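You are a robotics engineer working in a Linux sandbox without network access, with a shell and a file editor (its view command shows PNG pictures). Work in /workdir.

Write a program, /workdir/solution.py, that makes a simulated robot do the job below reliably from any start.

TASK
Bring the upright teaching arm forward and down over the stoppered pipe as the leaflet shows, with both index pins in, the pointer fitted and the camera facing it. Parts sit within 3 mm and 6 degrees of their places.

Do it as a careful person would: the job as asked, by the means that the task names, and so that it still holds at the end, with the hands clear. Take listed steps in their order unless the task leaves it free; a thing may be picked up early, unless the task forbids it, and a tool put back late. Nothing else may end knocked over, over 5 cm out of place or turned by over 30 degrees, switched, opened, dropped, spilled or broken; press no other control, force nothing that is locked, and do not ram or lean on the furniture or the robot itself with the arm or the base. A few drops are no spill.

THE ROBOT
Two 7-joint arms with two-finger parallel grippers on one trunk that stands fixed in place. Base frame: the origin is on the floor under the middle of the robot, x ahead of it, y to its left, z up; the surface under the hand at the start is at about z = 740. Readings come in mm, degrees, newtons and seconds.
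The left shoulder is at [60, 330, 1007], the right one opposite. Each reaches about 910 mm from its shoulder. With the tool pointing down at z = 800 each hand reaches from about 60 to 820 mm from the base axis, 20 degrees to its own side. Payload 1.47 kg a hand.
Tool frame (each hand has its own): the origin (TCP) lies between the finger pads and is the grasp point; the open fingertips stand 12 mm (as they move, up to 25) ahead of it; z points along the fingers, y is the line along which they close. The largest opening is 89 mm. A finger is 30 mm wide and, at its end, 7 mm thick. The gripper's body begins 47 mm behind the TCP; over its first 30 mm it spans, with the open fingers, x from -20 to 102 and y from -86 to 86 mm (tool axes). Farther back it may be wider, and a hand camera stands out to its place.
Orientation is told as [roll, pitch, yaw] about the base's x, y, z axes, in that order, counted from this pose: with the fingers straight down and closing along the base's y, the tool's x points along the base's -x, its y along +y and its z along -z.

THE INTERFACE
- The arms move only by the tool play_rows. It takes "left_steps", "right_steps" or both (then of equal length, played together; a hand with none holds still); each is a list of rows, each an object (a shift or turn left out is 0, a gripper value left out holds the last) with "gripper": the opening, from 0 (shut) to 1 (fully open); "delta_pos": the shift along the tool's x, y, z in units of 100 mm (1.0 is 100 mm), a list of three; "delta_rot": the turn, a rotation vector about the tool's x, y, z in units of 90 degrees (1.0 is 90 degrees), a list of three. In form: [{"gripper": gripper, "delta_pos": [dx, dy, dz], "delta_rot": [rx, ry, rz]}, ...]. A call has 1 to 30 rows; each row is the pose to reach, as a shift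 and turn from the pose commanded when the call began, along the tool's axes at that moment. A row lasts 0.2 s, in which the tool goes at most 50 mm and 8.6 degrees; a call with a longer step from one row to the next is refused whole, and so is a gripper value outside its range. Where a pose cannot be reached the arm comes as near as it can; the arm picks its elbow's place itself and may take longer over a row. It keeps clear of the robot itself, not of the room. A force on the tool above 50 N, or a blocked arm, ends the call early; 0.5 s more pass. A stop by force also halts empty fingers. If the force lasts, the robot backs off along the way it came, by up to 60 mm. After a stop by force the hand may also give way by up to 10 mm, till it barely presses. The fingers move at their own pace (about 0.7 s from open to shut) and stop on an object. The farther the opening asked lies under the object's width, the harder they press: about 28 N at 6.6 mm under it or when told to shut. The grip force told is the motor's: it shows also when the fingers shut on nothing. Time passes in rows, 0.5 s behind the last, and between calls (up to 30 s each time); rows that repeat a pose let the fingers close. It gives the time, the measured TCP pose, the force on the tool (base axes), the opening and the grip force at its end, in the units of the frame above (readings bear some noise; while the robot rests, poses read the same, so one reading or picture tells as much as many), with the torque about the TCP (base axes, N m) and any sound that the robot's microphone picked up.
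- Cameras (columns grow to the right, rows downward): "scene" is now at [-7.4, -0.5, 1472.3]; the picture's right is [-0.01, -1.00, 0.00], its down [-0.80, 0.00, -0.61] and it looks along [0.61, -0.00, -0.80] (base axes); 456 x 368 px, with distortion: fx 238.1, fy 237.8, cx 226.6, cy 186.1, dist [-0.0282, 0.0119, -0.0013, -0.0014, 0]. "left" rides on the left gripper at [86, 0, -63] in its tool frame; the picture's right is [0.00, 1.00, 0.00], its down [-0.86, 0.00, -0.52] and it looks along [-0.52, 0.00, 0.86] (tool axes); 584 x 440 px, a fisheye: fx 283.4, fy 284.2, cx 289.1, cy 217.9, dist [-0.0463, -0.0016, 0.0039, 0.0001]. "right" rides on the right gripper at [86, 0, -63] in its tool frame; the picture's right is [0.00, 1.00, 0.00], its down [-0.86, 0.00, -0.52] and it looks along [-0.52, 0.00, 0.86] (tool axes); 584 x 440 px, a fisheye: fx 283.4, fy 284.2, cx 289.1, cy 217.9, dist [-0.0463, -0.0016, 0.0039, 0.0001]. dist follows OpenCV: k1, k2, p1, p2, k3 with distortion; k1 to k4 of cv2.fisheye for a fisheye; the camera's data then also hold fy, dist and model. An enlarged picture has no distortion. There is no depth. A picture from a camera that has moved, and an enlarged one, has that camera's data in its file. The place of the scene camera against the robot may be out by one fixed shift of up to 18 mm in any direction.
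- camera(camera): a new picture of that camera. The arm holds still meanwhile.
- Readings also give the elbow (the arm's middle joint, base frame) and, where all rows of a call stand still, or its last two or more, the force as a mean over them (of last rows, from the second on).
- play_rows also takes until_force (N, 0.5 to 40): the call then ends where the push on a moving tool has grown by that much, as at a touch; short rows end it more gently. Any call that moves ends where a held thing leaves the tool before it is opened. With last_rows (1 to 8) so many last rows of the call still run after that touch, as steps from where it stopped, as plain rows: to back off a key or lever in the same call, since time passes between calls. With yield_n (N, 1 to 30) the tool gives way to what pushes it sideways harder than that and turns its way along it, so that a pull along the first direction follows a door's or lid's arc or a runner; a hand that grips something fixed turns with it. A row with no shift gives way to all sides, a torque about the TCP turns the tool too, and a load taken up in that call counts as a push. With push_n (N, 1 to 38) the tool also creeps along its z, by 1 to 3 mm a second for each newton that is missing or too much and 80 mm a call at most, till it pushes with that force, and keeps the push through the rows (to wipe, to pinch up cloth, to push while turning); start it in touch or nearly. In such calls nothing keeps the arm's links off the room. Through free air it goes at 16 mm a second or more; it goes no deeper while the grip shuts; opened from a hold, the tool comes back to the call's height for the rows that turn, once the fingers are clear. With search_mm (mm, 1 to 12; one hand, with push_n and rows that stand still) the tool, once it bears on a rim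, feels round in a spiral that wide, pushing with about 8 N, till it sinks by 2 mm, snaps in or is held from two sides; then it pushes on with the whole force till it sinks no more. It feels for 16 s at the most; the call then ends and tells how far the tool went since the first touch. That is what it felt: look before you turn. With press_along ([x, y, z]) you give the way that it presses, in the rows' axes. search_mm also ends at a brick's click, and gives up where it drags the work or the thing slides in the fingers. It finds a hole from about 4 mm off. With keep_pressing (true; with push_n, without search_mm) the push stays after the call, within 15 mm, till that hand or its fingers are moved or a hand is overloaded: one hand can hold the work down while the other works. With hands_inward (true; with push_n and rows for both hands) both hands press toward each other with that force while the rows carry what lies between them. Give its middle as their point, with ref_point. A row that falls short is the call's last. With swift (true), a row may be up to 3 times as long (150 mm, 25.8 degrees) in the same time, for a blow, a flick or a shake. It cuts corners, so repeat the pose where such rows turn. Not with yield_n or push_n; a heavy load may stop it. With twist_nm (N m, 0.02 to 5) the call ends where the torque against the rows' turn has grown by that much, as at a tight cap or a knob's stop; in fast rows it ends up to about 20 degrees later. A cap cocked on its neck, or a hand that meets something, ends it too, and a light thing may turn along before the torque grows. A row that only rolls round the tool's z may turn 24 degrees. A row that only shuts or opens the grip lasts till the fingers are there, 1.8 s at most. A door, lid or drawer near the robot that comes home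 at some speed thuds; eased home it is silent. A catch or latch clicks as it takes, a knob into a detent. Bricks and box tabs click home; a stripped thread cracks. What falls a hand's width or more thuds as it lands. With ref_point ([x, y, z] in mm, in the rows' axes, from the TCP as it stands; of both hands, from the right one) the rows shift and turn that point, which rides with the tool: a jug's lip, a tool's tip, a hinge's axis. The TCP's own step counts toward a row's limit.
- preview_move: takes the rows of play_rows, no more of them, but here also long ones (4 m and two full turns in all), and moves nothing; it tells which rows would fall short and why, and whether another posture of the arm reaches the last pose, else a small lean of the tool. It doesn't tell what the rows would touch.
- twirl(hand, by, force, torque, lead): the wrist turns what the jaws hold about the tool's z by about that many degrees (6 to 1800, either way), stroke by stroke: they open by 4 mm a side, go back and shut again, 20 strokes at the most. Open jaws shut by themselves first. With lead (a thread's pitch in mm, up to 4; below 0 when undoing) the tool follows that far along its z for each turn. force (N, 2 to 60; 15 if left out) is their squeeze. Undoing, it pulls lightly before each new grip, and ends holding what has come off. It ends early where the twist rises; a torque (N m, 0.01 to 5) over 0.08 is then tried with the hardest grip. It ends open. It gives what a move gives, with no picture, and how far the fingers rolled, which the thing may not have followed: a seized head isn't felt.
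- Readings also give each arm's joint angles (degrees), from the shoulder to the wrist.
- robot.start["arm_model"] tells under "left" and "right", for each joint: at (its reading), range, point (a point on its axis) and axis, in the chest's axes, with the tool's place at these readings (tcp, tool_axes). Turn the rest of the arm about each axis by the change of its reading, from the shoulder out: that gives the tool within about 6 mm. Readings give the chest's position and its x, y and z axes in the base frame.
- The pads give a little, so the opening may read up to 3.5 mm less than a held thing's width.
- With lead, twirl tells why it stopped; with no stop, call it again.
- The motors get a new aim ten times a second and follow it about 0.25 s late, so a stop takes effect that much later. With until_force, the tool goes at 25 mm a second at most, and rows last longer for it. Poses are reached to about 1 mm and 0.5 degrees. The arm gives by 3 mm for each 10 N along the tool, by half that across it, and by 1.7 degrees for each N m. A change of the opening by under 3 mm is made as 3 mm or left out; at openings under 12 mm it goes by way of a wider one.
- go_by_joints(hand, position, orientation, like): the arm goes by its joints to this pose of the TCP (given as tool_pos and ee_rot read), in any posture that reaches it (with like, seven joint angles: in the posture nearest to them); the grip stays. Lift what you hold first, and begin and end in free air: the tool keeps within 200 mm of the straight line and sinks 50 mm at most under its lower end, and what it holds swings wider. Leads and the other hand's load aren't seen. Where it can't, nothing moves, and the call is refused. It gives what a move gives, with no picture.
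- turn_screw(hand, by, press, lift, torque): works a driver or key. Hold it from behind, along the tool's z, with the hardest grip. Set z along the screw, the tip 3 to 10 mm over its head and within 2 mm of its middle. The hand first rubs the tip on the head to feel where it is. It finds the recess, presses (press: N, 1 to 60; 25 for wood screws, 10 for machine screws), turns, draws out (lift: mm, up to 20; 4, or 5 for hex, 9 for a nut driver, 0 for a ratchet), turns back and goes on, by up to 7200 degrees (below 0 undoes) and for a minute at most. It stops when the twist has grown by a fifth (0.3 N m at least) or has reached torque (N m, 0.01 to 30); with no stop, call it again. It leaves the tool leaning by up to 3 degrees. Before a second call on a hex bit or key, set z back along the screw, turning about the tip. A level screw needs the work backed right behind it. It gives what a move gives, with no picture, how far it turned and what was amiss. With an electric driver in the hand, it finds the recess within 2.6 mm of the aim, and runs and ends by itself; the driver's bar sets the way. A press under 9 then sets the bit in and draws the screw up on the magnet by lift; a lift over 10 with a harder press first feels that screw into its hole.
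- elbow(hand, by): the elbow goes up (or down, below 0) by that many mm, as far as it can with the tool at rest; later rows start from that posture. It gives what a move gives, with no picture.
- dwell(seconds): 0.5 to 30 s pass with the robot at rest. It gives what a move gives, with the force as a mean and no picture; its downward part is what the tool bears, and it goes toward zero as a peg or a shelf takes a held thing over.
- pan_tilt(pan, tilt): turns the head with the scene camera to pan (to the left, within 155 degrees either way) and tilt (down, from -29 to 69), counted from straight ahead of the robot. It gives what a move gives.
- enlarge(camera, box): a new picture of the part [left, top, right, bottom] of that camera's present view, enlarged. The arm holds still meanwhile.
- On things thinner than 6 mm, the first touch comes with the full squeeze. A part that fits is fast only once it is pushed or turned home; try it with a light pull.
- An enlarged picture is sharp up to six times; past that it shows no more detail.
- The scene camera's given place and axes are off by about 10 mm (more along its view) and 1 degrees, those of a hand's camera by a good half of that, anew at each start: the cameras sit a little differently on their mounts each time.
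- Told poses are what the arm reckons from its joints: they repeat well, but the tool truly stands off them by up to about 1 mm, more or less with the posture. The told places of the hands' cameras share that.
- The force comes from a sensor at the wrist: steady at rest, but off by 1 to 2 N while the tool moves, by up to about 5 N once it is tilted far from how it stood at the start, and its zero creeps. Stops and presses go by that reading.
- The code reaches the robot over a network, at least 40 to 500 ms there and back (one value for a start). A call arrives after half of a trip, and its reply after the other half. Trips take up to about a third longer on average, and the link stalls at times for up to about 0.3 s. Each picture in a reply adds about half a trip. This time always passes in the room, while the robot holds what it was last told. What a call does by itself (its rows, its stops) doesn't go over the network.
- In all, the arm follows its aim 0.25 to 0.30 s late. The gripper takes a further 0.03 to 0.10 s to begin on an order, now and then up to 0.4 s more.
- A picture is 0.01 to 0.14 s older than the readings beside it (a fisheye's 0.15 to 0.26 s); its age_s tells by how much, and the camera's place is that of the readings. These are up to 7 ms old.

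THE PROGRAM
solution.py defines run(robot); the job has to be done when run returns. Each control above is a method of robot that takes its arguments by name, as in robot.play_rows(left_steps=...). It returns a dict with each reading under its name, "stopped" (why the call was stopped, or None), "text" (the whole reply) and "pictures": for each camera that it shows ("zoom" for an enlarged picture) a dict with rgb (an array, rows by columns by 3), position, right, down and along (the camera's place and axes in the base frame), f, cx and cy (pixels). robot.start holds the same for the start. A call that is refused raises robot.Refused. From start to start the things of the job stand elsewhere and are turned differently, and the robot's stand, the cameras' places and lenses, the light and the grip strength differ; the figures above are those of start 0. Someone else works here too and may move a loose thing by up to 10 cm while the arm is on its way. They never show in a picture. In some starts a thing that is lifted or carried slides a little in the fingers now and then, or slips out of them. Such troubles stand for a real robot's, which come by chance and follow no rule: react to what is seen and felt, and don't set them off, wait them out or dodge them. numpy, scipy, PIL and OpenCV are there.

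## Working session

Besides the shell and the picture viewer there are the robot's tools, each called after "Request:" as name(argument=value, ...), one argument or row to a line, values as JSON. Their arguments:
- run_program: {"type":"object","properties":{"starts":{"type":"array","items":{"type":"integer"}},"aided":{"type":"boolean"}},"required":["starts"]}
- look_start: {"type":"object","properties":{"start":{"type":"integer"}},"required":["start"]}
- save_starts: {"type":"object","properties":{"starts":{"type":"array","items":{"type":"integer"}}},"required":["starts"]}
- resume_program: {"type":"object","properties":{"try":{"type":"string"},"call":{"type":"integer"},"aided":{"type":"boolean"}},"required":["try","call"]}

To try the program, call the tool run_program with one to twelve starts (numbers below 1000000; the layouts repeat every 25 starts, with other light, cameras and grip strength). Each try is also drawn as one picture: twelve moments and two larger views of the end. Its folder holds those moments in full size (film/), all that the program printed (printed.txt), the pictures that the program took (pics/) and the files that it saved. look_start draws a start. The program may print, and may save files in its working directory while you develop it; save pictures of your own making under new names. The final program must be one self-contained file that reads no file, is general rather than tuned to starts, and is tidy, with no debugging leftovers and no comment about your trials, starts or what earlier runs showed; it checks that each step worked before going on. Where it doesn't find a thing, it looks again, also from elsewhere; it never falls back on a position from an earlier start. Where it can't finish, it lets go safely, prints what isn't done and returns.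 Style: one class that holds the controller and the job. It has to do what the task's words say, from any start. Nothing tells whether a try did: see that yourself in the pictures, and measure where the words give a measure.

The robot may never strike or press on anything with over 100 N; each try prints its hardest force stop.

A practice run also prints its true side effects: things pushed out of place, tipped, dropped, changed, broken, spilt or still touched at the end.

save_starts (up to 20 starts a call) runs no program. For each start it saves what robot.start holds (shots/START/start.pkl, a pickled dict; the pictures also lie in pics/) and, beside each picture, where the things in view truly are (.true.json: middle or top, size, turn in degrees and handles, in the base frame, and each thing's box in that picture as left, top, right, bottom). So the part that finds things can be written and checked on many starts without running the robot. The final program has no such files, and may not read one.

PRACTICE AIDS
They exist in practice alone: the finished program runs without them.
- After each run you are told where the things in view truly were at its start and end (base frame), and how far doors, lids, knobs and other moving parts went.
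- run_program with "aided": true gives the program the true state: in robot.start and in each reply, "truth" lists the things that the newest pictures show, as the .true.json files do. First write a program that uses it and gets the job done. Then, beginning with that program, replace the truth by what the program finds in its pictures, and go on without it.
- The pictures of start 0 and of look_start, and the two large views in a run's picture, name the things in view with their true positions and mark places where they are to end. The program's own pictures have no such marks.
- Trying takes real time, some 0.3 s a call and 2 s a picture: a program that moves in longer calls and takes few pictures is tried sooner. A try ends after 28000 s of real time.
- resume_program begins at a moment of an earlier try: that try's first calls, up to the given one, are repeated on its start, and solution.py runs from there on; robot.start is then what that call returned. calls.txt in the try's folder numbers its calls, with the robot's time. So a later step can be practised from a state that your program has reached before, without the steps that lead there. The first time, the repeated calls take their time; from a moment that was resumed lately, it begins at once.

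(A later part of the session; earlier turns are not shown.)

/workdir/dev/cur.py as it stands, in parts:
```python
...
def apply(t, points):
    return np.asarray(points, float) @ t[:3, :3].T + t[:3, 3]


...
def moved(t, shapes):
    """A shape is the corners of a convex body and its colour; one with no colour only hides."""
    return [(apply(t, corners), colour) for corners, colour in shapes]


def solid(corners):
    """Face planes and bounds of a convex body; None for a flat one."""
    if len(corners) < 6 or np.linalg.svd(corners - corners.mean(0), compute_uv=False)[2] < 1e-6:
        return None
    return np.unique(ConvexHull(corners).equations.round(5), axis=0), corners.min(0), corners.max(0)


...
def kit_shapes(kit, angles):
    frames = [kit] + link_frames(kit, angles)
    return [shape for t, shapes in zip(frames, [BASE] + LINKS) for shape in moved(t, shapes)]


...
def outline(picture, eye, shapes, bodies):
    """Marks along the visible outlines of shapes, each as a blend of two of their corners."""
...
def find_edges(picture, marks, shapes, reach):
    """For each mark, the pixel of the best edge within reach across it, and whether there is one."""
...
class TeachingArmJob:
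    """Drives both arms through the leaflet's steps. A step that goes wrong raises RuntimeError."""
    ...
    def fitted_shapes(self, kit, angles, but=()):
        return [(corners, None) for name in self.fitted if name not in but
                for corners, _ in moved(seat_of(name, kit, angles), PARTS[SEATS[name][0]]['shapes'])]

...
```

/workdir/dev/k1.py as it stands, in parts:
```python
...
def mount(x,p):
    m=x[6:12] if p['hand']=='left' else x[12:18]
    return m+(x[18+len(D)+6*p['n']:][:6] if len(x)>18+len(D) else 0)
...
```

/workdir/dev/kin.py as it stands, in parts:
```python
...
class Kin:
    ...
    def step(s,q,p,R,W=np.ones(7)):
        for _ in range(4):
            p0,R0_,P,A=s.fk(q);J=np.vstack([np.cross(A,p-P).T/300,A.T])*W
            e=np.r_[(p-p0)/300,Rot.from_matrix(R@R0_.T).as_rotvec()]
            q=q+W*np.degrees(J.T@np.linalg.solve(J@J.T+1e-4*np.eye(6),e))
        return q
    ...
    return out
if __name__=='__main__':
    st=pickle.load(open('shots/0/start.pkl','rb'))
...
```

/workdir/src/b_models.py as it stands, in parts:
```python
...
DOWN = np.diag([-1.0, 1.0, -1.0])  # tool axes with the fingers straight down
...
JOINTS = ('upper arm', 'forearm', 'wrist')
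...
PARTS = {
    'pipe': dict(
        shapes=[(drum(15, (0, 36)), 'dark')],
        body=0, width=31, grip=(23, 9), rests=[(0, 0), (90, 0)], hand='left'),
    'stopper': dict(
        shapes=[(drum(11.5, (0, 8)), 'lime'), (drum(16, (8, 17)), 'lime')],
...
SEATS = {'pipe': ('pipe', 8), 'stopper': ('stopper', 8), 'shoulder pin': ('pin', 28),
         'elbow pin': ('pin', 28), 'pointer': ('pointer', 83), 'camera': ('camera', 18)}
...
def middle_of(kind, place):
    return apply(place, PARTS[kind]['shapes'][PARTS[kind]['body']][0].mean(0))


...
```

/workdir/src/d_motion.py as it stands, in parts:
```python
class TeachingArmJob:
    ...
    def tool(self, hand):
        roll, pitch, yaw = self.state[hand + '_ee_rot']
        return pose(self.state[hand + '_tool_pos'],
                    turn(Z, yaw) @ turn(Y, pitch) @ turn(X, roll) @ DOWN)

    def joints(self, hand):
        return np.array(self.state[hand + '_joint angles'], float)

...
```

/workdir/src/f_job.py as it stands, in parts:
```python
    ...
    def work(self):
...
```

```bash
            for yaw in range(0, 360, 360 if pitch % 180 == 0 and kind != 'camera' else 15):
                yield pose((x, y, floor), turn(Z, yaw)) @ rest

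    def detect(self, picture):
        """(score, kind, place) of the loose parts that a picture shows."""
        masks, found = colour_masks(picture), []
        low, high = self.open_view(picture, 15), self.open_view(picture, 85)
        origin = picture['eye'][:3, 3]
        width = max(3, round(4.5 * picture['f'] / (origin[2] - self.kit[2, 3])))
        brush = cv2.getStructuringElement(cv2.MORPH_ELLIPSE, (width | 1, width | 1))
        for mask, kinds, valid in ((masks['dark'] | masks['cyan'], ('pipe', 'camera'), low),
                                   (masks['lime'], ('stopper',), low), (masks['yellow'], ('pin',), low),
                                   (masks['red'], ('pointer',), high)):
            mask = cv2.morphologyEx((mask & valid).astype(np.uint8), cv2.MORPH_CLOSE, brush)
            for centre, area, patch in blobs(cv2.morphologyEx(mask, cv2.MORPH_OPEN, brush)):
                size = norm(on_level(picture, centre, self.kit[2, 3] + 15) - origin) / picture['f']
                if 150 < area * size ** 2 < 3500:
                    found.append(max(((likeness(picture, PARTS[kind]['shapes'], place, patch, valid), kind, place)
                                      for kind in kinds for place in self.guesses(picture, kind, centre)),
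                                     key=lambda guess: guess[0]))
        return [guess for guess in found if guess[0] > 0.45]

    def survey(self, picture):
        """Brings the list of loose parts, and the pointer's holder, up to date with a picture."""
        for score, kind, place in self.detect(picture):
            middle = middle_of(kind, place)
            score -= norm(middle - picture['eye'][:3, 3]) / 4000
            same = [old for old in self.loose if norm(middle_of(*old[1:]) - middle) < 20]
            if all(score > old[0] for old in same):
                self.forget(middle)
                self.loose.append((score, kind, place))
                if kind == 'pointer' and place[2, 2] > 0.9:
                    self.find_holder(picture, place)

    def forget(self, middle):
        self.loose = [old for old in self.loose if norm(middle_of(*old[1:]) - middle) >= 20]

    def find_holder(self, picture, pointer):
        """Turns the holder about the pointer that stands in it till its top shows least of the mat."""
        top, mat = box((-18, 0, 18), range(-15, 86, 10), (28,)), colour_masks(picture)['mat']

        def bare(place):
            pixels = project(picture, apply(place, top))
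            seen = in_view(picture, pixels)
            columns, rows = pixels[seen].round().astype(int).T
            return mat[rows, columns].sum() + 0.5 * (~seen).sum()

        places = [pose((*pointer[:2, 3], self.kit[2, 3]), turn(Z, yaw)) for yaw in range(0, 360, 4)]
        self.holder = moved(min(places, key=bare), HOLDER)

    def refine(self, pictures, things=(), kit_spread=(0,) * 9, reaches=(5, 3, 1.5, 0.8), but=()):
        """Fits the kit and some things, each (kind, place, frame, spread in that frame), to pictures.

        Gives the kit's pose, its angles, the things' places and, for each of them and last for the
        kit, the share of its outline that lies on edges.
        """
        def unpack(x):
            return self.kit @ nudge(x), self.angles + x[6:9], [
                frame @ nudge(x[9 + 6 * k:]) @ inv(frame) @ place
                for k, (_, place, frame, _) in enumerate(things)]

        def build(x):
            kit, angles, places = unpack(x)
            shapes = [shape for thing, place in zip(things, places)
                      for shape in moved(place, PARTS[thing[0]]['shapes'])]
            shapes += [(corners, colour if any(kit_spread) else None) for corners, colour in kit_shapes(kit, angles)]
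            return shapes + self.fitted_shapes(kit, angles, but)

        x, hits, marks = fit_outlines(pictures, build, np.concatenate([kit_spread, *(t[3] for t in things)]), reaches)
        cuts = np.cumsum([len(PARTS[thing[0]]['shapes']) for thing in things], dtype=int)
        return *unpack(x), [h.sum() / (m.sum() + 5) for h, m in zip(np.split(hits, cuts), np.split(marks, cuts))]

E
cat > src/f_job.py <<'E'
    # ------------------------------------------------------------------------ picking things up

    def find(self, kind):
        """The place of a loose part, looking round the bench for it if none is known."""
        spots = [(x, y) for y in (-170, 60, -400, 290) for x in (-200, 60)]
        looks = [(hand, (x, y, 0), heading, 20, 400) for headings in ((0, 0), (-70, 70)) for x, y in spots
                 for hand, heading in zip(HANDS, headings) if (y > -100) == (hand == 'left')]
        looks.sort(key=lambda look: look[0] != self.hand)
        for look in [None] + looks:
            if any(old[1] == kind for old in self.loose):
                break
            self.use(look[0] if look else self.hand)
            if look is None or self.look_from(*look[1:]):
                self.survey(self.snap())
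        found = [old for old in self.loose if old[1] == kind]
        if not found:
            raise RuntimeError(f'the {kind} was not found')
        return max(found, key=lambda old: old[0])[2]

    def grasps(self, kind, place, start, bodies):
        """(across, tilt, back, opening) of the grasps that have room, the handiest first."""
        upright, options = abs(place[2, 2]) > 0.9, []
        if kind == 'camera':
            lines = [min(place[:3, :2].T, key=lambda line: abs(line[2]) - 0.3 * (line @ place[:3, 0]))]
        elif upright:
            lines = [turn(Z, yaw) @ Y for yaw in range(0, 180, 15)]
        else:
            lines = [np.cross(Z, place[:3, 2])]
        tilts = (0, 15, -15) if upright or kind == 'pin' else (20, -20, 40, -40, 0)
        for line, sign, tilt, back in product(lines, (1, -1), tilts, (0,) if upright or kind == 'pin' else (0, 7)):
            across = sign * unit(line * (1, 1, 0))
            grasp = grasp_of(kind, place, across, tilt, back)
            for opening in PARTS[kind]['width'] + np.array([22, 11]):
                room = self.leeway([grasp, grasp @ pose((0, 0, -30)), grasp @ pose((0, 0, -65))], opening, bodies)
                if room > 4:
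                    cost = (4 * max(12 - room, 0) - opening + back + apart(start, grasp)[1] / 10
                            + (abs(tilt) * 2 if upright else 0))
                    options.append((cost, (across, tilt, back, opening)))
                    if room >= 12:
                        break
        return [grasp for _, grasp in sorted(options, key=lambda option: option[0])]

    def plan_pick(self, name, place):
        """A hand, a grasp and a path to it; if it can be, one from which the part goes into its seat."""
        kind = SEATS[name][0]
        first = PARTS[kind]['hand']
        for direct, hand in product((True, False), (first, HANDS[first == 'left'])):
            start, joints, bodies = self.aim[hand], self.joints(hand), self.obstacles(hand, place)
            around, tries = self.obstacles(hand), 10
            for grasp in self.grasps(kind, place, start, bodies):
                tool = grasp_of(kind, place, *grasp[:3])
                held, lifted = inv(tool) @ place, pose(Z * 55) @ tool
                placings = self.placings(kind, held, lifted, bodies, name if direct else None)
                if not placings or not tries:
                    continue
                tries -= 1
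                plan = self.route(hand, joints, start, [tool @ pose((0, 0, -65)), tool, lifted],
                                  self.hull(max(grasp[3], self.state[hand + '_opening'])), around)
                if plan and self.plan_placing(hand, plan[1], lifted, kind, held, placings, bodies):
                    return hand, grasp, plan[0]
        raise RuntimeError(f'the {kind} lies out of reach')

    def examine(self, kind, place):
        """Takes a close look at a loose part and gives its exact place, or None if it is gone."""
        middle = middle_of(kind, place)
        self.forget(middle)
        pictures = self.zoom((middle, 130))
        found = [guess for picture in pictures for guess in self.detect(picture)
                 if guess[1] == kind and norm(middle_of(kind, guess[2]) - middle) < 30]
        if not found:
            self.survey(self.snap())
            return None
        score, _, place = max(found, key=lambda guess: guess[0])
        spin = 0 if abs(place[2, 2]) > 0.99 and kind != 'camera' else 12
        lean = 1.5 if kind == 'pointer' else 0.5
        thing = kind, place, pose(middle_of(kind, place)), (5, 5, 0.2, lean, lean, spin)
        _, _, (place,), _ = self.refine(pictures, [thing], reaches=(7, 4, 2, 1))
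        self.loose.append((score, kind, place))
        return place

    def fetch(self, name):
        """Finds a part, looks at it again from just above, and picks it up."""
        kind = SEATS[name][0]
        for _ in range(6):
            place = self.find(kind)
            hand, (across, tilt, back, opening), path = self.plan_pick(name, place)
            self.use(hand)
            self.travel(path[-1], opening, path)
            seen = self.examine(kind, place)
            if seen is None or norm(seen[:3, 3] - place[:3, 3]) > 15 or angle_between(seen[:3, 2], place[:3, 2]) > 20:
                continue
            if kind == 'camera' and apart(seen, place)[1] > 20:
                continue
            if kind == 'camera' or abs(seen[2, 2]) < 0.9:
                across = unit((seen[:3, :3] @ place[:3, :3].T @ across) * (1, 1, 0))
            grasp = grasp_of(kind, seen, across, tilt, back)
            hover = grasp @ pose((0, 0, -65))
            if self.leeway([grasp], opening, self.obstacles(hand, seen)) < 2:
                continue
            self.slide(grasp @ pose((0, 0, -45)))
            stopped = self.slide(grasp, 4, until_force=6)
            self.forget(middle_of(kind, seen))
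            if stopped or not self.close_on(PARTS[kind]['width']):
                print(f'Missed the {kind}; looking again.')
                self.set_fingers(opening)
                self.slide(hover)
                self.survey(self.snap())
                continue
            self.kind, self.held = kind, inv(self.tool(hand)) @ seen
            self.shift(Z * 55, 8)
            return
        raise RuntimeError(f'the {kind} could not be picked up')

    # ------------------------------------------------------------------------ putting things in

    def free_spots(self, near, bodies):
        """Spots on the bench in front of the kit with room all round, the handiest first."""
        spots = apply(self.kit, box((-160, -200, -240), range(-380, 200, 40), (0,)))
        rooms = [clearance(spot + Z * 10, [b for b in bodies if b[2][2] > self.kit[2, 3]], 110) for spot in spots]
        return spots[np.argsort(norm((spots - near)[:, :2], axis=1) / 8 - rooms)]

    def placings(self, kind, held, start, bodies, name=None):
        """Poses for a held part that leave the hand room, in its seat or else standing on the bench.

        Each comes with how far short of it the hand has to let go, and with its depth.
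        """
        if name:
            seat, depth = seat_of(name, self.kit, self.angles), SEATS[name][1]
            targets = [seat @ pose(axes=turn(Z, spin)) for spin in range(0, 360, 360 if kind == 'camera' else 15)]
        else:
            rests = [resting(kind, *rest) for rest in PARTS[kind]['rests'][kind == 'pointer':]]
            rest = next((r for r in rests if (r @ inv(held))[2, 2] < -0.3), rests[0])
            spot, depth = self.free_spots(start[:3, 3], bodies)[0], 0
            targets = [pose(spot, turn(Z, yaw)) @ rest for yaw in range(0, 360, 15)]
        options = []
        for target in targets:
            tool, out = target @ inv(held), target[:3, 2] if name else Z
            if tool[2, 2] > -0.25:
                continue
            for short in (0, 6, 9, 12, 15) if name and kind == 'pin' else (0,):
                room = self.leeway([pose(out * d) @ tool for d in (short, short + 25)], PARTS[kind]['width'] + 8, bodies)
                if room > 3:
                    cost = 4 * max(14 - room, 0) + apart(start, tool)[1] / 10 + angle_between(tool[:3, 2], -Z)
                    options.append((cost, (target, out, short, depth)))
                    break
        return [placing for _, placing in sorted(options, key=lambda option: option[0])]

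    def plan_placing(self, hand, joints, start, kind, held, placings, bodies):
        """The first placing that the arm can reach, and the path to just before it; or None."""
        points = self.hull(PARTS[kind]['width'], kind, held)
        for placing in placings[:10]:
            target, out, _, depth = placing
            tool = target @ inv(held)
            plan = self.route(hand, joints, start, [pose(out * (depth + 22)) @ tool, tool], points, bodies)
            if plan:
                return placing, plan[0]
        return None

    def carry(self, name=None):
        """Takes the held part to just before its seat, or over a free spot. Gives the placing or None."""
        hand, bodies = self.hand, self.obstacles(self.hand)
        placings = self.placings(self.kind, self.held, self.aim[hand], bodies, name)
        plan = self.plan_placing(hand, self.joints(hand), self.aim[hand], self.kind, self.held, placings, bodies)
        if plan:
            self.travel(plan[1][-1], None, plan[1])
        return plan and plan[0]

    def sight(self, name=None):
        """Measures how the part sits in the fingers and, in the same picture, where its seat is."""
        kind, tool = self.kind, self.tool(self.hand)
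        place = tool @ self.held
        frame = pose(middle_of(kind, place), tool[:3, :3])
        spots = [(frame[:3, 3] + place[:3, 3]) / 2]
        things, kit_spread = [], (0,) * 9
        if name:
            seat = seat_of(name, self.kit, self.angles)
            spots.append(apply(seat, (0, 0, SEATS[name][1])))
            kit_spread = (0.8, 0.8, 0.5, 0, 0, 0, 0.5, 0.7, 1.5)
        if name == 'stopper':
            pipe = seat_of('pipe', self.kit, self.angles)
            things = [('pipe', pipe, pipe, (1.5, 1.5, 0.3, 0, 0, 0))]
        pictures = self.zoom((np.mean(spots, axis=0), 80 + norm(spots[0] - spots[-1])))
        roll = 15 if kind == 'pin' else 1
        for spread in ((3, 1, 3, roll, 6, 1.5), (0.7, 0.7, 0.5, roll, 1.5, 1)):
            kit, angles, places, shares = self.refine(
                pictures, [(kind, place, frame, spread)] + things, kit_spread, but=[t[0] for t in things])
            if (norm(middle_of(kind, places[0]) - frame[:3, 3]) > 2.5
                    or angle_between(places[0][:3, 2], place[:3, 2]) > 4):
                break
        self.held = inv(tool) @ places[0]
        if name:
            return places[1] @ pose((0, 0, 28)) if things else seat_of(name, kit, angles)

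    def let_go(self, out):
        self.held = None
        self.set_fingers(self.opening() + 9)
        self.shift(out * 20, 8)
        self.shift(out * 30)

    def put_down(self):
        """Stands the held part on a free spot of the bench."""
        placing = self.carry()
        if not placing:
            raise RuntimeError(f'there is nowhere to put the {self.kind}')
        self.sight()
        kind, target = self.kind, placing[0]
        tool = target @ inv(self.held)
        self.slide(pose(Z * 6) @ tool, 6)
        self.slide(pose(Z * -4) @ tool, 0.8, until_force=2.5)
        self.held = None
        self.set_fingers(self.opening() + 5)
        self.set_fingers(self.opening() + 20)
        self.shift(tool[:3, 2] * -65, 10)
        self.loose.append((1, kind, target))

    def insert(self, name, placing):
        """Lines the held part up with its seat, feeds it in and lets go."""
        hand, (target, _, short, depth) = self.hand, placing

        def tool_at(gap):
            return seat @ spin @ pose((0, 0, gap)) @ inv(self.held)

        def still_to_go():
            return apply(inv(seat), (self.tool(hand) @ self.held)[:3, 3])[2] - short

        spin = inv(seat_of(name, self.kit, self.angles)) @ target
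        seat = self.sight(name)
        self.slide(tool_at(depth + 12), 8)
        seat = self.sight(name)
        self.slide(tool_at(depth + 9), 3)
        self.slide(tool_at(depth + 3), 2)
        end = tool_at(short + (1.2 if name == 'pointer' else 0.3))
        self.slide(end, 1.5 if depth < 40 else 2.5, until_force=4)
        if still_to_go() > 3.5 and name != 'pointer':
            along = (self.held[:3, :3] @ -Z).tolist()
            self.drive([self.aim[hand]] * 4, push_n=6, search_mm=3, press_along=along)
        if still_to_go() > 3.5:
            self.shift(seat[:3, 2] * (depth + 22 - short - still_to_go()), 5)
            raise RuntimeError(f'the {name} did not go in')
        self.let_go(seat[:3, 2])

    def inspect(self, name):
        """Looks at a part in its seat. Gives its pose against the seat, or None if it is not there."""
        kind = SEATS[name][0]
        seat = seat_of(name, self.kit, self.angles)
        pictures = self.zoom((middle_of(kind, seat), 110))
        best = (0.45, None)
        for proud in (0, 7, 14) if kind == 'pin' else (0,):
            place = seat @ pose((0, 0, proud))
            spread = (0.5, 0.5, 4, 1, 1, 20) if kind == 'pin' else (1, 1, 2, 2, 2, 4 * (kind == 'camera'))
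            kit, angles, (place,), shares = self.refine(
                pictures, [(kind, place, place, spread)], (0.8, 0.8, 0.5, 0, 0, 0, 0.5, 0.7, 1.5), but=[name])
            best = max(best, (shares[0], inv(seat_of(name, kit, angles)) @ place), key=lambda b: b[0])
        return best[1]

    def push_home(self, name):
        """Pushes a pin that stands proud the rest of the way with the side of the shut fingers."""
        rear = apply(seat_of(name, self.kit, self.angles), (0, 0, 56))
        end = pose(rear, self.kit[:3, :3] @ DOWN) @ pose((15, 0, -19))
        self.travel(end @ pose((35, 0, 0)), 0)
        self.slide(end @ pose((17, 0, 0)), 6)
        self.slide(end @ pose((-0.7, 0, 0)), 1.2, until_force=5)
        self.slide(end @ pose((35, 0, 0)), 8)
        self.set_fingers(45)

    def install(self, name):
        """One go at fitting a part, from wherever it is now."""
        placing = None
        for _ in range(4):
            if self.held is None:
                self.fetch(name)
            placing = self.carry(name)
            if placing:
                break
            self.put_down()
        if not placing:
            raise RuntimeError(f'no grip on the {name} reaches its seat')
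        self.insert(name, placing)
        self.fitted.append(name)
        off = self.inspect(name)
        for _ in range(3):
            if SEATS[name][0] == 'pin' and off is not None and off[2, 3] > 1.5:
                self.push_home(name)
                off = self.inspect(name)
        if off is None or norm(off[:3, 3]) > 3 or angle_between(off[:3, 2], Z) > 6:
            self.fitted.remove(name)
            raise RuntimeError(f'the {name} is not in its seat')

    # ------------------------------------------------------------------- setting the kit's joints

    def measure(self):
        """Reads the kit's joint angles from where the hand is."""
        spots = [(frame[:3, 3], 120) for frame in link_frames(self.kit, self.angles)]
        pictures = [self.snap()] + self.zoom(*spots)
        _, angles, _, shares = self.refine(pictures, kit_spread=(1, 1, 1, 0.1, 0.1, 0.1, 3, 3, 5),
                                           reaches=(8, 5, 3, 1.5, 0.8))
        if shares[0] < 0.35:
            raise RuntimeError("the teaching arm's joints could not be read")
        self.angles = angles

    def swing(self, joint):
        """Takes a link by its sides and turns it to the leaflet's angle."""
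        self.use('right')
        hand = self.hand
        wanted = np.where(np.arange(3) <= joint, ANGLES + self.lead * (np.arange(3) == joint), self.angles)
        stages = np.linspace(self.angles, wanted, int(abs(wanted - self.angles).max() / 2.5) + 2)
        depth, radii, width = ((-3, (75,), 40), (32, (64, 58), 32), (0, (17,), 24))[joint]
        opening, options = width + 16, []
        checks = [(a, self.obstacles(hand, angles=a)) for a in np.linspace(self.angles, wanted, 3)]
        for radius, roll, tilt in product(radii, (0, 180), (0, -10, 10, -20, 20)):
            grip = pose((depth, 0, radius), turn(X, roll) @ turn(Y, tilt - 90) @ DOWN) @ pose((0, 0, -17))
            room = min(self.leeway([link_frames(self.kit, a)[joint] @ grip @ pose((0, 0, d)) for d in (0, -50)],
                                   opening, bodies) for a, bodies in checks)
            if room > 3:
                options.append((abs(tilt) + 4 * max(12 - room, 0) + roll / 20, grip))
        for _, grip in sorted(options, key=lambda option: option[0]):
            arc = [link_frames(self.kit, a)[joint] @ grip for a in stages]
            hover, away = arc[0] @ pose((0, 0, -60)), arc[-1] @ pose((0, 0, -95))
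            plan = self.route(hand, self.joints(hand), self.aim[hand], [hover, *arc[::3], arc[-1], away],
                              self.hull(max(opening, self.opening())), checks[0][1])
            if plan:
                break
        else:
            raise RuntimeError(f'the {JOINTS[joint]} is out of reach')
        self.travel(hover, opening, plan[0])
        if self.slide(arc[0], 5, until_force=6) or not self.close_on(width):
            self.set_fingers(opening)
            self.slide(hover)
            self.measure()
            raise RuntimeError(f'the fingers missed the {JOINTS[joint]}')
        stopped = self.drive(arc[1:] + arc[-1:] * 2, until_force=15)
        self.angles = stages[np.argmin([apart(t, self.tool(hand))[1] for t in arc])] if stopped else wanted
        self.set_fingers(width + 6)
        self.set_fingers(opening)
        self.shift(self.aim[hand][:3, 2] * -95)
        self.measure()
        if not stopped:
            self.lead[joint] = np.clip(self.lead[joint] + 0.7 * (ANGLES - self.angles)[joint], -1.5, 1.5)

    def true_up(self):
        """Corrects the joints till they stand as the leaflet says."""
        for _ in range(6):
            wrong = np.flatnonzero(abs(self.angles - ANGLES) > (0.6, 0.8, 1.2))
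            if not len(wrong):
                return
            self.swing(wrong[0])
        if (abs(self.angles - ANGLES) > (1, 1.3, 2)).any():
            raise RuntimeError("the teaching arm's joints do not stay at their angles")

    # ------------------------------------------------------------------------------- the job

    def prepare(self):
        for hand in HANDS:
            self.hand = hand
            self.park()
        self.hand = None
        self.find_kit()
        self.calibrate()

    def persist(self, step, *arguments):
        """Does a step, trying again from what is then seen if it goes wrong."""
        for _ in range(5):
            try:
                return step(*arguments)
            except self.troubles as trouble:
                print(f'Trying again: {trouble}.')
        return step(*arguments)

    def work(self):
        steps = [('finding the kit', self.prepare)]
        steps += [(name, self.install, name) for name in ('pipe', 'stopper')]
        steps += [(name, self.swing, joint) for joint, name in enumerate(JOINTS)]
        steps += [('joint angles', self.true_up)]
        steps += [(name, self.install, name) for name in ('shoulder pin', 'elbow pin', 'pointer', 'camera')]
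        try:
            while steps:
                self.persist(*steps[0][1:])
                steps.pop(0)
            print('The teaching arm is set up.')
        except self.troubles as trouble:
            print(f'Giving up: {trouble}. Not done: {", ".join(step[0] for step in steps)}.')
        self.stand_back()

    def stand_back(self):
        """Puts down what is still held and takes the hand clear."""
        try:
            if self.held is not None:
                self.put_down()
            self.park()
        except self.troubles as trouble:
            print(f'The hand could not be taken clear: {trouble}.')


def run(robot):
    TeachingArmJob(robot).work()
E
cat > build.sh <<'E'
#!/bin/bash
cd /workdir; cat src/[a-f]_*.py > solution.py
if [ "$1" = dev ]; then cat dev/harness.py >> solution.py; fi
if [ -n "$2" ]; then echo "$2" >> solution.py; fi
cat src/[a-f]_*.py > dev/cur.py; python3 -m py_compile solution.py && rm -rf __pycache__
E
chmod +x build.sh; ./build.sh; wc solution.py
```

```text
 1332  8381 68645 solution.py
```

```bash
cd /workdir; cat > dev/harness.py <<'E'


# ======================= dev harness (not part of the final program) =======================
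import pickle, time, traceback, sys
np.set_printoptions(precision=1, suppress=True, linewidth=200)
LOG = open('log.txt', 'w')
def log(*a): print(*a, file=LOG, flush=True)
_print = print
def print(*a, **k):
    _print(*a, **k)
    if 'file' not in k: _print('>>>', *a, file=LOG, flush=True)
def six(t): return np.r_[t[:3, 3], Rotation.from_matrix(t[:3, :3]).as_rotvec(degrees=True)]
def rpy(t): return Rotation.from_matrix(t[:3, :3] @ DOWN).as_euler('xyz', degrees=True)
def slim(p): return {k: v for k, v in p.items() if k not in ('soft', 'masks')}
import warnings; warnings.filterwarnings('ignore', message='Gimbal')
class Dev(TeachingArmJob):
    n = 0; pics = []; fits = []; truth = {}; states = {}
    def call(self, control, **a):
        t0 = time.time(); r = super().call(control, **a); self.n += 1
        if r.get('truth'): self.truth = r['truth']
        h = self.hand
        if control in ('play_rows', 'go_by_joints') and h:
            rows = a.get(h + '_steps', [])
            extra = [l for l in r['text'].split('\n') if l and not l.startswith(('t:', 'left_', 'right_', 'chest', 'head', 'stop', 'truth')) and 'joints allow' not in l]
            log('  #%d t%.0f' % (self.n, r['t']), control[:2], h[0], len(rows), {k: v for k, v in a.items() if k in ('until_force', 'push_n')} or '',
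                self.tool(h)[:3, 3], rpy(self.tool(h)).round(), 'F', np.array(r[h + '_force']), 'op', r[h + '_opening'],
                'J', self.joints(h).round().astype(int).tolist(), (r['stopped'] or '')[:150], ' '.join(extra)[:200])
        return r
    def develop(self, camera, shot):
        p = super().develop(camera, shot); p['n'] = self.n; p['truth'] = self.truth
        if camera != 'scene': p['tool'] = self.tool(camera); p['opening'] = self.state[camera + '_opening']
        self.pics.append(p); return p
    def tr(self, word):
        return [(t['centre'], t.get('yaw'), t.get('tilt')) for t in self.truth if word in t['name']]
    def tang(self): return [t['now'] for w in JOINTS for t in self.truth if t['name'].endswith(w) and 'now' in t]
    def refine(self, pictures, things=(), kit_spread=(0,) * 9, reaches=(5, 3, 1.5, 0.8), but=()):
        out = super().refine(pictures, things, kit_spread, reaches, but)
        who = sys._getframe(1).f_code.co_name
        self.fits.append(dict(who=who, pics=[p['n'] for p in pictures], things=things, kit_spread=kit_spread, reaches=reaches, but=but, out=out, kit=self.kit, angles=self.angles, fitted=list(self.fitted)))
        log('  fit%d' % (len(self.fits) - 1), who, [p['n'] for p in pictures], *([t[0], six(inv(t[2]) @ p @ inv(t[1]) @ t[2])] for t, p in zip(things, out[2])),
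            *(('kit', six(inv(self.kit) @ out[0])[:3], out[1]) if any(kit_spread) else ()), 'share', np.array(out[3]) * 100,
            *(('TRUE', self.tang()) if who == 'measure' else ()))
        return out
    def calibrate(self):
        log('rough kit', six(self.kit), 'leaflet', six(self.leaflet_place))
        super().calibrate()
        with np.printoptions(precision=2): log('kit', six(self.kit), 'mounts', self.mount['left'], self.mount['right'])
        for s, k, p in self.loose: log('  loose %.2f' % s, k, middle_of(k, p), p[:3, 2])
    def examine(self, kind, place):
        r = super().examine(kind, place)
        log('  examine', kind, None if r is None else (apply(r, (0, 0, max(c[:, 2].max() for c, _ in PARTS[kind]['shapes']) / 2)), r[:3, 2], r[:3, 1]), 'TRUE', self.tr(kind if kind != 'pipe' else 'practice'))
        return r
    def inspect(self, name):
        r = super().inspect(name); log('  inspect', name, None if r is None else six(r), 'TRUE', self.tr(SEATS[name][0] if name != 'pipe' else 'practice'), self.tang()); return r
    def plan_pick(self, name, place):
        t0 = time.time(); r = super().plan_pick(name, place); log('  pick', name, r[0], r[1], '%.1fs' % (time.time() - t0)); return r
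    def persist(self, step, *a):
        log('STEP', step.__name__, *a, 'call', self.n)
        self.states[self.n] = pickle.loads(pickle.dumps({k: v for k, v in self.__dict__.items() if k not in ('robot', 'troubles', 'state', 'lens')}))
        return super().persist(step, *a)
def run(robot):
    job = Dev(robot); t0 = time.time()
    try:
        job.work()
    except Exception:
        log(traceback.format_exc()); _print(traceback.format_exc()[-900:])
    finally:
        _print('real %.0fs, robot %.0fs, %d calls' % (time.time() - t0, job.state['t'], job.n))
        pickle.dump(dict(pics={p['n']: slim(p) for p in job.pics}, fits=job.fits, states=job.states, mount=job.mount, kit=job.kit), open('dev.pkl', 'wb'))
E
./build.sh dev
```

```text
(no output)
```

Request:
run_program(
  starts=[1],
  aided=true,
)

```text
start 1: the program ran to its end; ended at 402 s after 189 calls; force stops 0; side effects: none; picture: runs/011_start1/film.png
truly, at the start (base frame, mm): index pin middle [474.0, 78.0, 748.0], turned -52.0 degrees; index pin middle [462.0, -7.0, 748.0], turned -89.0 degrees; practice pipe middle [462.0, 191.0, 758.0], turned 160.0 degrees; pipe stopper middle [663.0, 287.0, 748.0], turned 131.0 degrees; mast camera middle [605.0, -164.0, 752.0], turned 142.0 degrees; teach pointer middle [439.0, -132.0, 797.0], turned -125.0 degrees; teaching wrist middle [627.0, 160.0, 1039.0], turned to -0.0 degrees (shut -10.0, open 95.0); tool holder middle [466.0, -151.0, 754.0], turned -125.0 degrees; teaching forearm middle [657.0, 160.0, 973.0], turned to -0.0 degrees (shut -10.0, open 95.0); teaching upper arm middle [628.0, 160.0, 896.0], turned to -0.0 degrees (shut -10.0, open 55.0)
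truly, at the end (base frame, mm): index pin middle [474.0, 78.0, 748.0], turned -52.0 degrees; index pin middle [462.0, -7.0, 748.0], turned -89.0 degrees; practice pipe middle [624.0, -5.0, 770.0], turned 162.0 degrees; pipe stopper middle [663.0, 287.0, 748.0], turned 131.0 degrees; mast camera middle [605.0, -164.0, 752.0], turned 142.0 degrees; teach pointer middle [439.0, -132.0, 797.0], turned -125.0 degrees; teaching wrist middle [627.0, 160.0, 1039.0], turned to -0.0 degrees (shut -10.0, open 95.0); yellow hose plug middle [468.0, -509.0, 747.0], turned 90.0 degrees; green hose plug middle [510.0, -485.0, 747.0], turned 90.0 degrees; teaching forearm middle [657.0, 160.0, 973.0], turned to -0.0 degrees (shut -10.0, open 95.0); teaching upper arm middle [628.0, 160.0, 896.0], turned to -0.0 degrees (shut -10.0, open 55.0); blue hose plug middle [552.0, -509.0, 747.0], turned 90.0 degrees; tool holder middle [466.0, -151.0, 754.0], turned -125.0 degrees; red hose plug middle [594.0, -485.0, 747.0], turned 90.0 degrees
truly, parts that move: teaching wrist turns from -10 (shut) to 95 (open) degrees: -0 at the start, -0 to -0 on the way, -0 at the end; teaching forearm turns from -10 (shut) to 95 (open) degrees: -0 at the start, -0 to -0 on the way, -0 at the end; teaching upper arm turns from -10 (shut) to 55 (open) degrees: -0 at the start, -0 to -0 on the way, -0 at the end
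Trying again: the pipe is not in its seat.
Trying again: the pipe was not found.
Trying again: the pipe was not found.
Trying again: the pipe was not found.
Trying again: the pipe was not found.
Giving up: the pipe was not found. Not done: pipe, stopper, upper arm, forearm, wrist, joint angles, shoulder pin, elbow pin, pointer, camera.
real 179s, robot 402s, 189 calls
```

```bash
cd /workdir; head -70 runs/011_start1/log.txt | cut -c1-230; cat > dev/show.py <<'E'
# usage: show.py run fitindex... (fN) or picture numbers (pN); writes m.png
import sys,pickle,glob
exec(open('/workdir/dev/cur.py').read())
np.set_printoptions(precision=2,suppress=True,linewidth=200)
def load(run):
    d=pickle.load(open(glob.glob(f'/workdir/runs/{run}*/dev.pkl')[0],'rb'))
    for p in d['pics'].values():p['soft']=cv2.GaussianBlur(p['rgb'].astype(np.float32),(0,0),.6)
    return d
def tile(f,ims,cols):
    h=max(i.shape[0] for i in ims);w=max(i.shape[1] for i in ims);M=np.zeros((-(-len(ims)//cols)*h,min(cols,len(ims))*w,3),np.uint8)
    for k,i in enumerate(ims):M[k//cols*h:k//cols*h+i.shape[0],k%cols*w:k%cols*w+i.shape[1]]=i
    cv2.imwrite(f,M[...,::-1])
def overlay(p,shapes,label='',sc=1):
    im=cv2.resize(p['rgb'],None,fx=sc,fy=sc,interpolation=cv2.INTER_AREA if sc<1 else cv2.INTER_CUBIC)
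    if shapes:
        m=outline(p,p['eye'],shapes,[solid(c) for c,_ in shapes])
        if len(m['size']):
            e,f=find_edges(p,m,shapes,.8);ok=f&(norm(e-m['pixel'],axis=1)*m['size']<np.maximum(.5,.8*m['size']))
            for u,g in zip(m['pixel'],ok):cv2.circle(im,tuple(((u+.5)*sc-.5).round().astype(int).tolist()),1,(0,255,0) if g else(255,0,255),-1)
    im=np.ascontiguousarray(im if p['camera']=='scene' else im[::-1,::-1]);cv2.putText(im,label,(3,13),0,.5,(255,255,0));return im
def job_for(d,kit=None,angles=None,fitted=()):
    j=TeachingArmJob.__new__(TeachingArmJob);j.kit=d['kit'] if kit is None else kit;j.angles=np.zeros(3) if angles is None else angles;j.fitted=list(fitted);j.leaflet=[];j.holder=[];j.loose=[]
    for s in d['states'].values():j.leaflet=s['leaflet'] or j.leaflet
    return j
def fit_shapes(d,F,out=None):
    kit,angles,places,_=out or F['out'];j=job_for(d,fitted=F['fitted'])
    return [s for t,pl in zip(F['things'],places) for s in moved(pl,PARTS[t[0]]['shapes'])]+[(c,col if any(F['kit_spread']) else None) for c,col in kit_shapes(kit,angles)]+j.fitted_shapes(kit,angles,F['but'])
if __name__=='__main__':
    ims=[];sc=.75;cols=4
    for a in sys.argv[1:]:
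        if a[0]=='s':sc=float(a[1:])
        elif a[0]=='c':cols=int(a[1:])
        elif a[0]=='f':
            F=d['fits'][int(a[1:])]
            ims+=[overlay(d['pics'][n],fit_shapes(d,F),f'{run} {a} {F["who"]} p{n}',sc) for n in F['pics']]
        elif a[0]=='k':ims.append(overlay(d['pics'][int(a[1:])],kit_shapes(d['kit'],np.zeros(3))+[(c,'plain') for c,_ in job_for(d).leaflet],a,sc))
        elif a[0]=='p':ims.append(overlay(d['pics'][int(a[1:])],[],f'{run} {a}',sc))
        else:run=a;d=load(a)
    tile('/workdir/m.png',ims,cols)
E
```

```text
STEP prepare call 0
  #1 t1 pl l 4  [ 320.2  350.  1079.4] [ 0. -0.  0.] F [ 0.1 -0.1 -0.3] op 88.9 J [63, -61, -35, 131, -31, 103, -143]  
  #2 t2 go l 0  [ 320.3  350.1 1079.5] [ 0. -0.  0.] F [-0.1  0.  -0.2] op 88.9 J [63, -61, -35, 131, -31, 103, -143]  
  #3 t5 pl r 9  [ 319.4 -390.2 1079.7] [ 0. -0.  0.] F [0.1 0.  0. ] op 88.9 J [36, -51, -29, 132, -22, 95, -165]  
  #4 t6 go r 0  [ 319.8 -390.  1080.2] [ 0.  0. -0.] F [ 0.2 -0.1 -0.2] op 88.9 J [59, -63, -37, 130, -34, 105, -149]  
rough kit [632.8 164.6 740.    0.    0.   -1.1] leaflet [ 140. -126.    0.    0.    0.    0.]
  #7 t11 pl r 13  [ 447.   -12.7 1021.9] [  0. -14.   9.] F [-0.4  0.5 -0.2] op 88.9 J [91, -6, -46, 116, -15, 58, -138]  
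  #9 t14 pl r 8  [417.4  30.7 909.6] [ -0. -54.  16.] F [-2.6  1.2  0.2] op 88.9 J [81, -1, -30, 140, -103, 30, -52]  
  #11 t19 pl r 21  [432.8 -12.2 930.9] [  -0.    2. -142.] F [0.  0.1 0.1] op 88.9 J [74, 5, -34, 118, 4, 55, 0]  
  #12 t22 pl r 14  [632.1 -22.7 936.7] [  -0.   16. -180.] F [-0.5  0.3 -0.1] op 88.9 J [58, 30, -34, 91, 12, 49, 23]  
  #14 t26 pl r 16  [ 598.4 -124.   972.5] [  0. -14.  80.] F [-0.1  0.7  0. ] op 88.9 J [58, 22, -49, 97, 33, 66, 98]  
  #16 t31 pl r 21  [ 435.9 -279.2 1035.1] [   0.   -6. -117.] F [ 0.4 -0.5 -0.1] op 88.9 J [57, -22, -40, 122, -18, 81, -39]  
  #17 t35 pl r 17  [ 320.  -390.2 1079.8] [0. 0. 0.] F [ 0.1  0.1 -0.1] op 88.9 J [69, -70, -38, 129, -38, 111, -142]  
  #18 t36 go r 0  [ 320.  -390.1 1079.9] [0. 0. 0.] F [0.  0.1 0. ] op 88.9 J [68, -69, -38, 129, -38, 110, -142]  
  #19 t39 pl l 9  [ 441.6  120.2 1041.1] [ -0. -14. -10.] F [ 0.2 -0.4 -0.4] op 88.9 J [86, -28, -46, 126, -30, 65, -137]  
  #21 t44 pl l 21  [425.4 126.8 989.9] [  0. -30. 154.] F [-0.5  0.7  0.6] op 88.9 J [64, 19, -42, 94, 10, 102, -6]  
  #22 t49 pl l 21  [409.  134.7 939.2] [ -0. -46. -41.] F [ 0.8 -0.4 -1.1] op 88.9 J [56, -30, -18, 167, 57, -7, 117]  
  #23 t50 pl l 6  [405.9 136.2 929.7] [  0. -49. -10.] F [ 0.8 -0.9 -0.6] op 88.9 J [61, -11, -1, 161, 82, -36, 138]  
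  #25 t56 pl l 21  [422.2  19.5 929.1] [   0.  -20. -173.] F [-0.4  0.7 -0.4] op 88.9 J [59, 17, -28, 103, 20, 79, 31]  
  #26 t61 pl l 21  [569.3 -63.  928.9] [ 0.  1. 70.] F [0.  0.  0.1] op 88.9 J [47, 37, -14, 72, 10, 72, -78]  
  #27 t62 pl l 3  [604.4 -62.3 928.2] [ 0.  1. 70.] F [0.  0.1 0. ] op 88.9 J [43, 45, -14, 59, 11, 77, -79]  
  #29 t66 pl l 15  [624.3 -11.6 917.3] [  0.  16. 170.] F [ 0.3 -0.5 -0.3] op 88.9 J [63, 34, -38, 91, 20, 47, 12]  
kit [622.22 159.47 739.69   0.     0.     0.25] mounts [-0.21 -2.81 -5.09  0.51 -0.25  0.1 ] [ 6.84 -3.33 -4.   -0.19  0.8   0.25]
  loose 0.74 pointer [ 440.1 -132.5  837.7] [0. 0. 1.]
  loose 0.78 pin [448.   -7.3 747.7] [-1.  0.  0.]
  loose 0.68 stopper [661.3 284.8 752.2] [0. 0. 1.]
  loose 0.59 pointer [ 475.8 -225.2  752.2] [ 0.3 -1.   0.1]
  loose 0.27 pointer [ 592.7 -480.9  752.2] [0.  1.  0.1]
  loose 0.78 pipe [461.9 189.4 757.7] [0. 0. 1.]
  loose 0.66 pin [464.   68.1 747.7] [-0.9 -0.5  0. ]
  loose 0.38 pointer [638.2 183.7 764.2] [-1.   0.   0.1]
  loose 0.55 camera [ 586.6 -149.5  750.7] [-0.7  0.7  0. ]
  loose 0.68 pointer [ 375.9 -124.2  752.2] [-0.9  0.5  0.1]
STEP install pipe call 30
  pick pipe left (array([-0.3, -1. ,  0. ]), 0, 0, np.int64(53)) 0.3s
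  #31 t72 pl l 16  [461.4 188.9 843.4] [ -0.  -0. 165.] F [ 0.1  0.  -0.1] op 52.8 J [66, 4, -47, 136, 4, 41, 1]  
  fit0 examine [32] ['pipe', array([ 3.4, -2.1, -0. ,  0. ,  0. ,  0. ])] share [44.2  0. ]
  examine pipe (array([463.6, 190.3, 757.7]), array([ 0., -0.,  1.]), array([0., 1., 0.])) TRUE [([462.0, 191.0, 758.0], 160.0, 0)]
  #33 t74 pl l 3  [463.2 190.8 823.3] [ -0.  -0. 165.] F [ 0.   0.  -0.2] op 52.8 J [69, 9, -50, 137, 10, 38, -4]  
  #34 t77 pl l 13 {'until_force': 6} [463.5 190.  778.2] [ -0.  -0. 165.] F [-0.2  0.2  0. ] op 52.8 J [64, 17, -43, 137, 22, 32, -12]  
  #35 t78 pl l 1  [463.5 190.1 778.2] [ -0.  -0. 165.] F [-0.1  0.3 -0.3] op 36.1 J [64, 17, -43, 137, 22, 32, -12]  
  #36 t79 pl l 1  [463.5 190.1 778.2] [ -0.  -0. 165.] F [-0.1  0.3 -0.1] op 30.8 J [64, 17, -43, 137, 22, 32, -12]  
  #37 t81 pl l 8  [463.9 190.2 833.6] [ -0.   0. 165.] F [-0.2  0.1 -0.4] op 30.8 J [69, 6, -49, 136, 8, 40, -2]  
  #38 t84 pl l 14  [623.1  -5.3 820.3] [ -0.   0. 165.] F [ 0.   0.2 -0.3] op 30.8 J [52, 50, -31, 74, 27, 63, 2]  
  fit1 sight [39] ['pipe', array([ 0.1,  0.4,  0. ,  0.1, -9.3, -0.1])] kit [-1.1  1.3 -0.4] [0. 0. 0.] share [58.2 96.4]
  #40 t86 pl l 3  [618.4  -3.3 809.7] [  0.   9. 165.] F [ 0.2 -0.2 -0.4] op 30.8 J [57, 44, -33, 90, 28, 45, 0]  
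  fit2 sight [41] ['pipe', array([ 0.6,  0.1, -0.5, -0.3, -0.9, -0.1])] kit [-0.6  1.3 -0.4] [0. 0. 0.] share [66. 96.]
  fit3 sight [41] ['pipe', array([ 0. ,  0.1, -0.1, -0.2, -0.2, -0. ])] kit [-0.6  1.3 -0.4] [0. 0. 0.] share [63.2 96. ]
  #42 t87 pl l 3  [619.3  -2.9 806.5] [ -0.   9. 165.] F [ 0.2 -0.2 -0.6] op 30.8 J [57, 44, -32, 90, 28, 44, 0]  
  #43 t89 pl l 5  [618.7  -3.2 800.4] [ -0.   9. 165.] F [ 0.2 -0.3 -0.8] op 30.8 J [58, 46, -34, 90, 30, 44, -1]  
  #44 t91 pl l 9 {'until_force': 4} [618.9  -3.1 792.4] [ -0.   9. 165.] F [ 0.5 -0.3 -0.2] op 30.8 J [58, 46, -33, 90, 30, 43, -1] stopped in row 8 (left hand): the force on the tool changed by as much as was asked; the commanded
  #45 t92 pl l 1  [618.8  -3.1 792.4] [ -0.   9. 165.] F [ 0.3 -0.1 -0.3] op 40.0 J [58, 46, -33, 90, 30, 43, -1]  
  #46 t94 pl l 4  [619.4  -2.9 812.4] [ -0.   9. 165.] F [ 0.2 -0.2 -0.1] op 40.0 J [58, 44, -34, 90, 29, 45, 0]  
  #47 t95 pl l 4  [619.1  -2.6 842.3] [ -0.   9. 165.] F [ 0.  -0.2 -0.5] op 40.0 J [59, 42, -35, 89, 27, 48, 1]  
  fit4 inspect [48] ['pipe', array([ 0. ,  0.5,  0.4, -0.9, -0. , -0. ])] kit [-0.8  1.6 -0.7] [0. 0. 0.] share [43.8 96.5]
  inspect pipe None TRUE [([624.0, -5.0, 770.0], 162.0, 0)] [-0.0, -0.0, -0.0]
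>>> Trying again: the pipe is not in its seat.
  #50 t100 pl l 21  [383.  144.8 971.3] [-0. 10. 55.] F [-0.6 -0.2 -0.3] op 88.4 J [87, -33, -55, 134, -18, 67, -80]  
  #51 t103 pl l 9  [ 357.   218.8 1035.2] [ 0. 11.  0.] F [-0.5  0.3 -0.3] op 88.4 J [94, -48, -53, 124, -28, 96, -127]  
  #52 t104 go l 0  [ 357.6  218.3 1036. ] [ 0. 11.  0.] F [-0.3  0.6  0. ] op 88.4 J [92, -47, -52, 124, -27, 96, -128]  
  #54 t106 pl l 8  [ 356.1  449.1 1035.7] [-0. 11.  0.] F [ 0.1  0.5 -0.1] op 88.4 J [72, -64, -54, 121, -43, 113, -151]  
  #56 t109 pl l 9  [ 616.7  449.7 1036.1] [-0. 11.  0.] F [-0.3  0.1 -0.3] op 88.4 J [132, -56, -94, 58, -55, 114, -166]  
  #58 t114 pl l 21  [ 493.1  353.4 1035. ] [  0.  11. 165.] F [ 0.3 -0.2 -0.1] op 88.4 J [60, -31, -53, 125, -26, 66, 2]  
  #59 t118 pl l 18  [ 399.6  279.6 1036. ] [ -0.  11. -70.] F [0.  0.2 0.2] op 88.4 J [33, -22, -15, 126, -14, 83, 132]  
  #61 t121 pl l 9  [ 659.8  280.2 1035.4] [ -0.  11. -70.] F [-0.1  0.2  0.3] op 88.4 J [22, 34, -23, 61, 3, 92, 113]  
  #63 t124 pl l 11  [ 398.4  509.3 1035.6] [ -0.  11. -70.] F [0.1 0.2 0.3] op 88.4 J [16, -23, -31, 125, -23, 78, 102]  
  #65 t126 pl l 9  [ 658.8  510.5 1035.7] [  0.  11. -70.] F [ 0.1 -0.1  0.3] op 88.4 J [6, 38, -34, 59, 9, 88, 89]  
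  #67 t132 pl l 21  [ 465.9  418.9 1061. ] [ -0.   5. 125.] F [ 0.1 -0.1 -0.4] op 88.4 J [15, -16, -26, 117, -2, 75, -64]  
  #68 t136 pl l 18  [ 319.7  350.3 1080. ] [-0.  0. -0.] F [ 0.3  0.1 -0.2] op 88.4 J [40, -50, -26, 133, -20, 94, -159]  
  #69 t137 go l 0  [ 320.   350.4 1079.7] [-0. -0.  0.] F [-0.5  0.2 -0.4] op 88.4 J [62, -61, -35, 131, -30, 102, -144]  
```

```bash
cd /workdir; python3 dev/show.py 011 s.75 f0 f1 f3 f4 k8 k10 k13 k20
```

```text
(no output)
```

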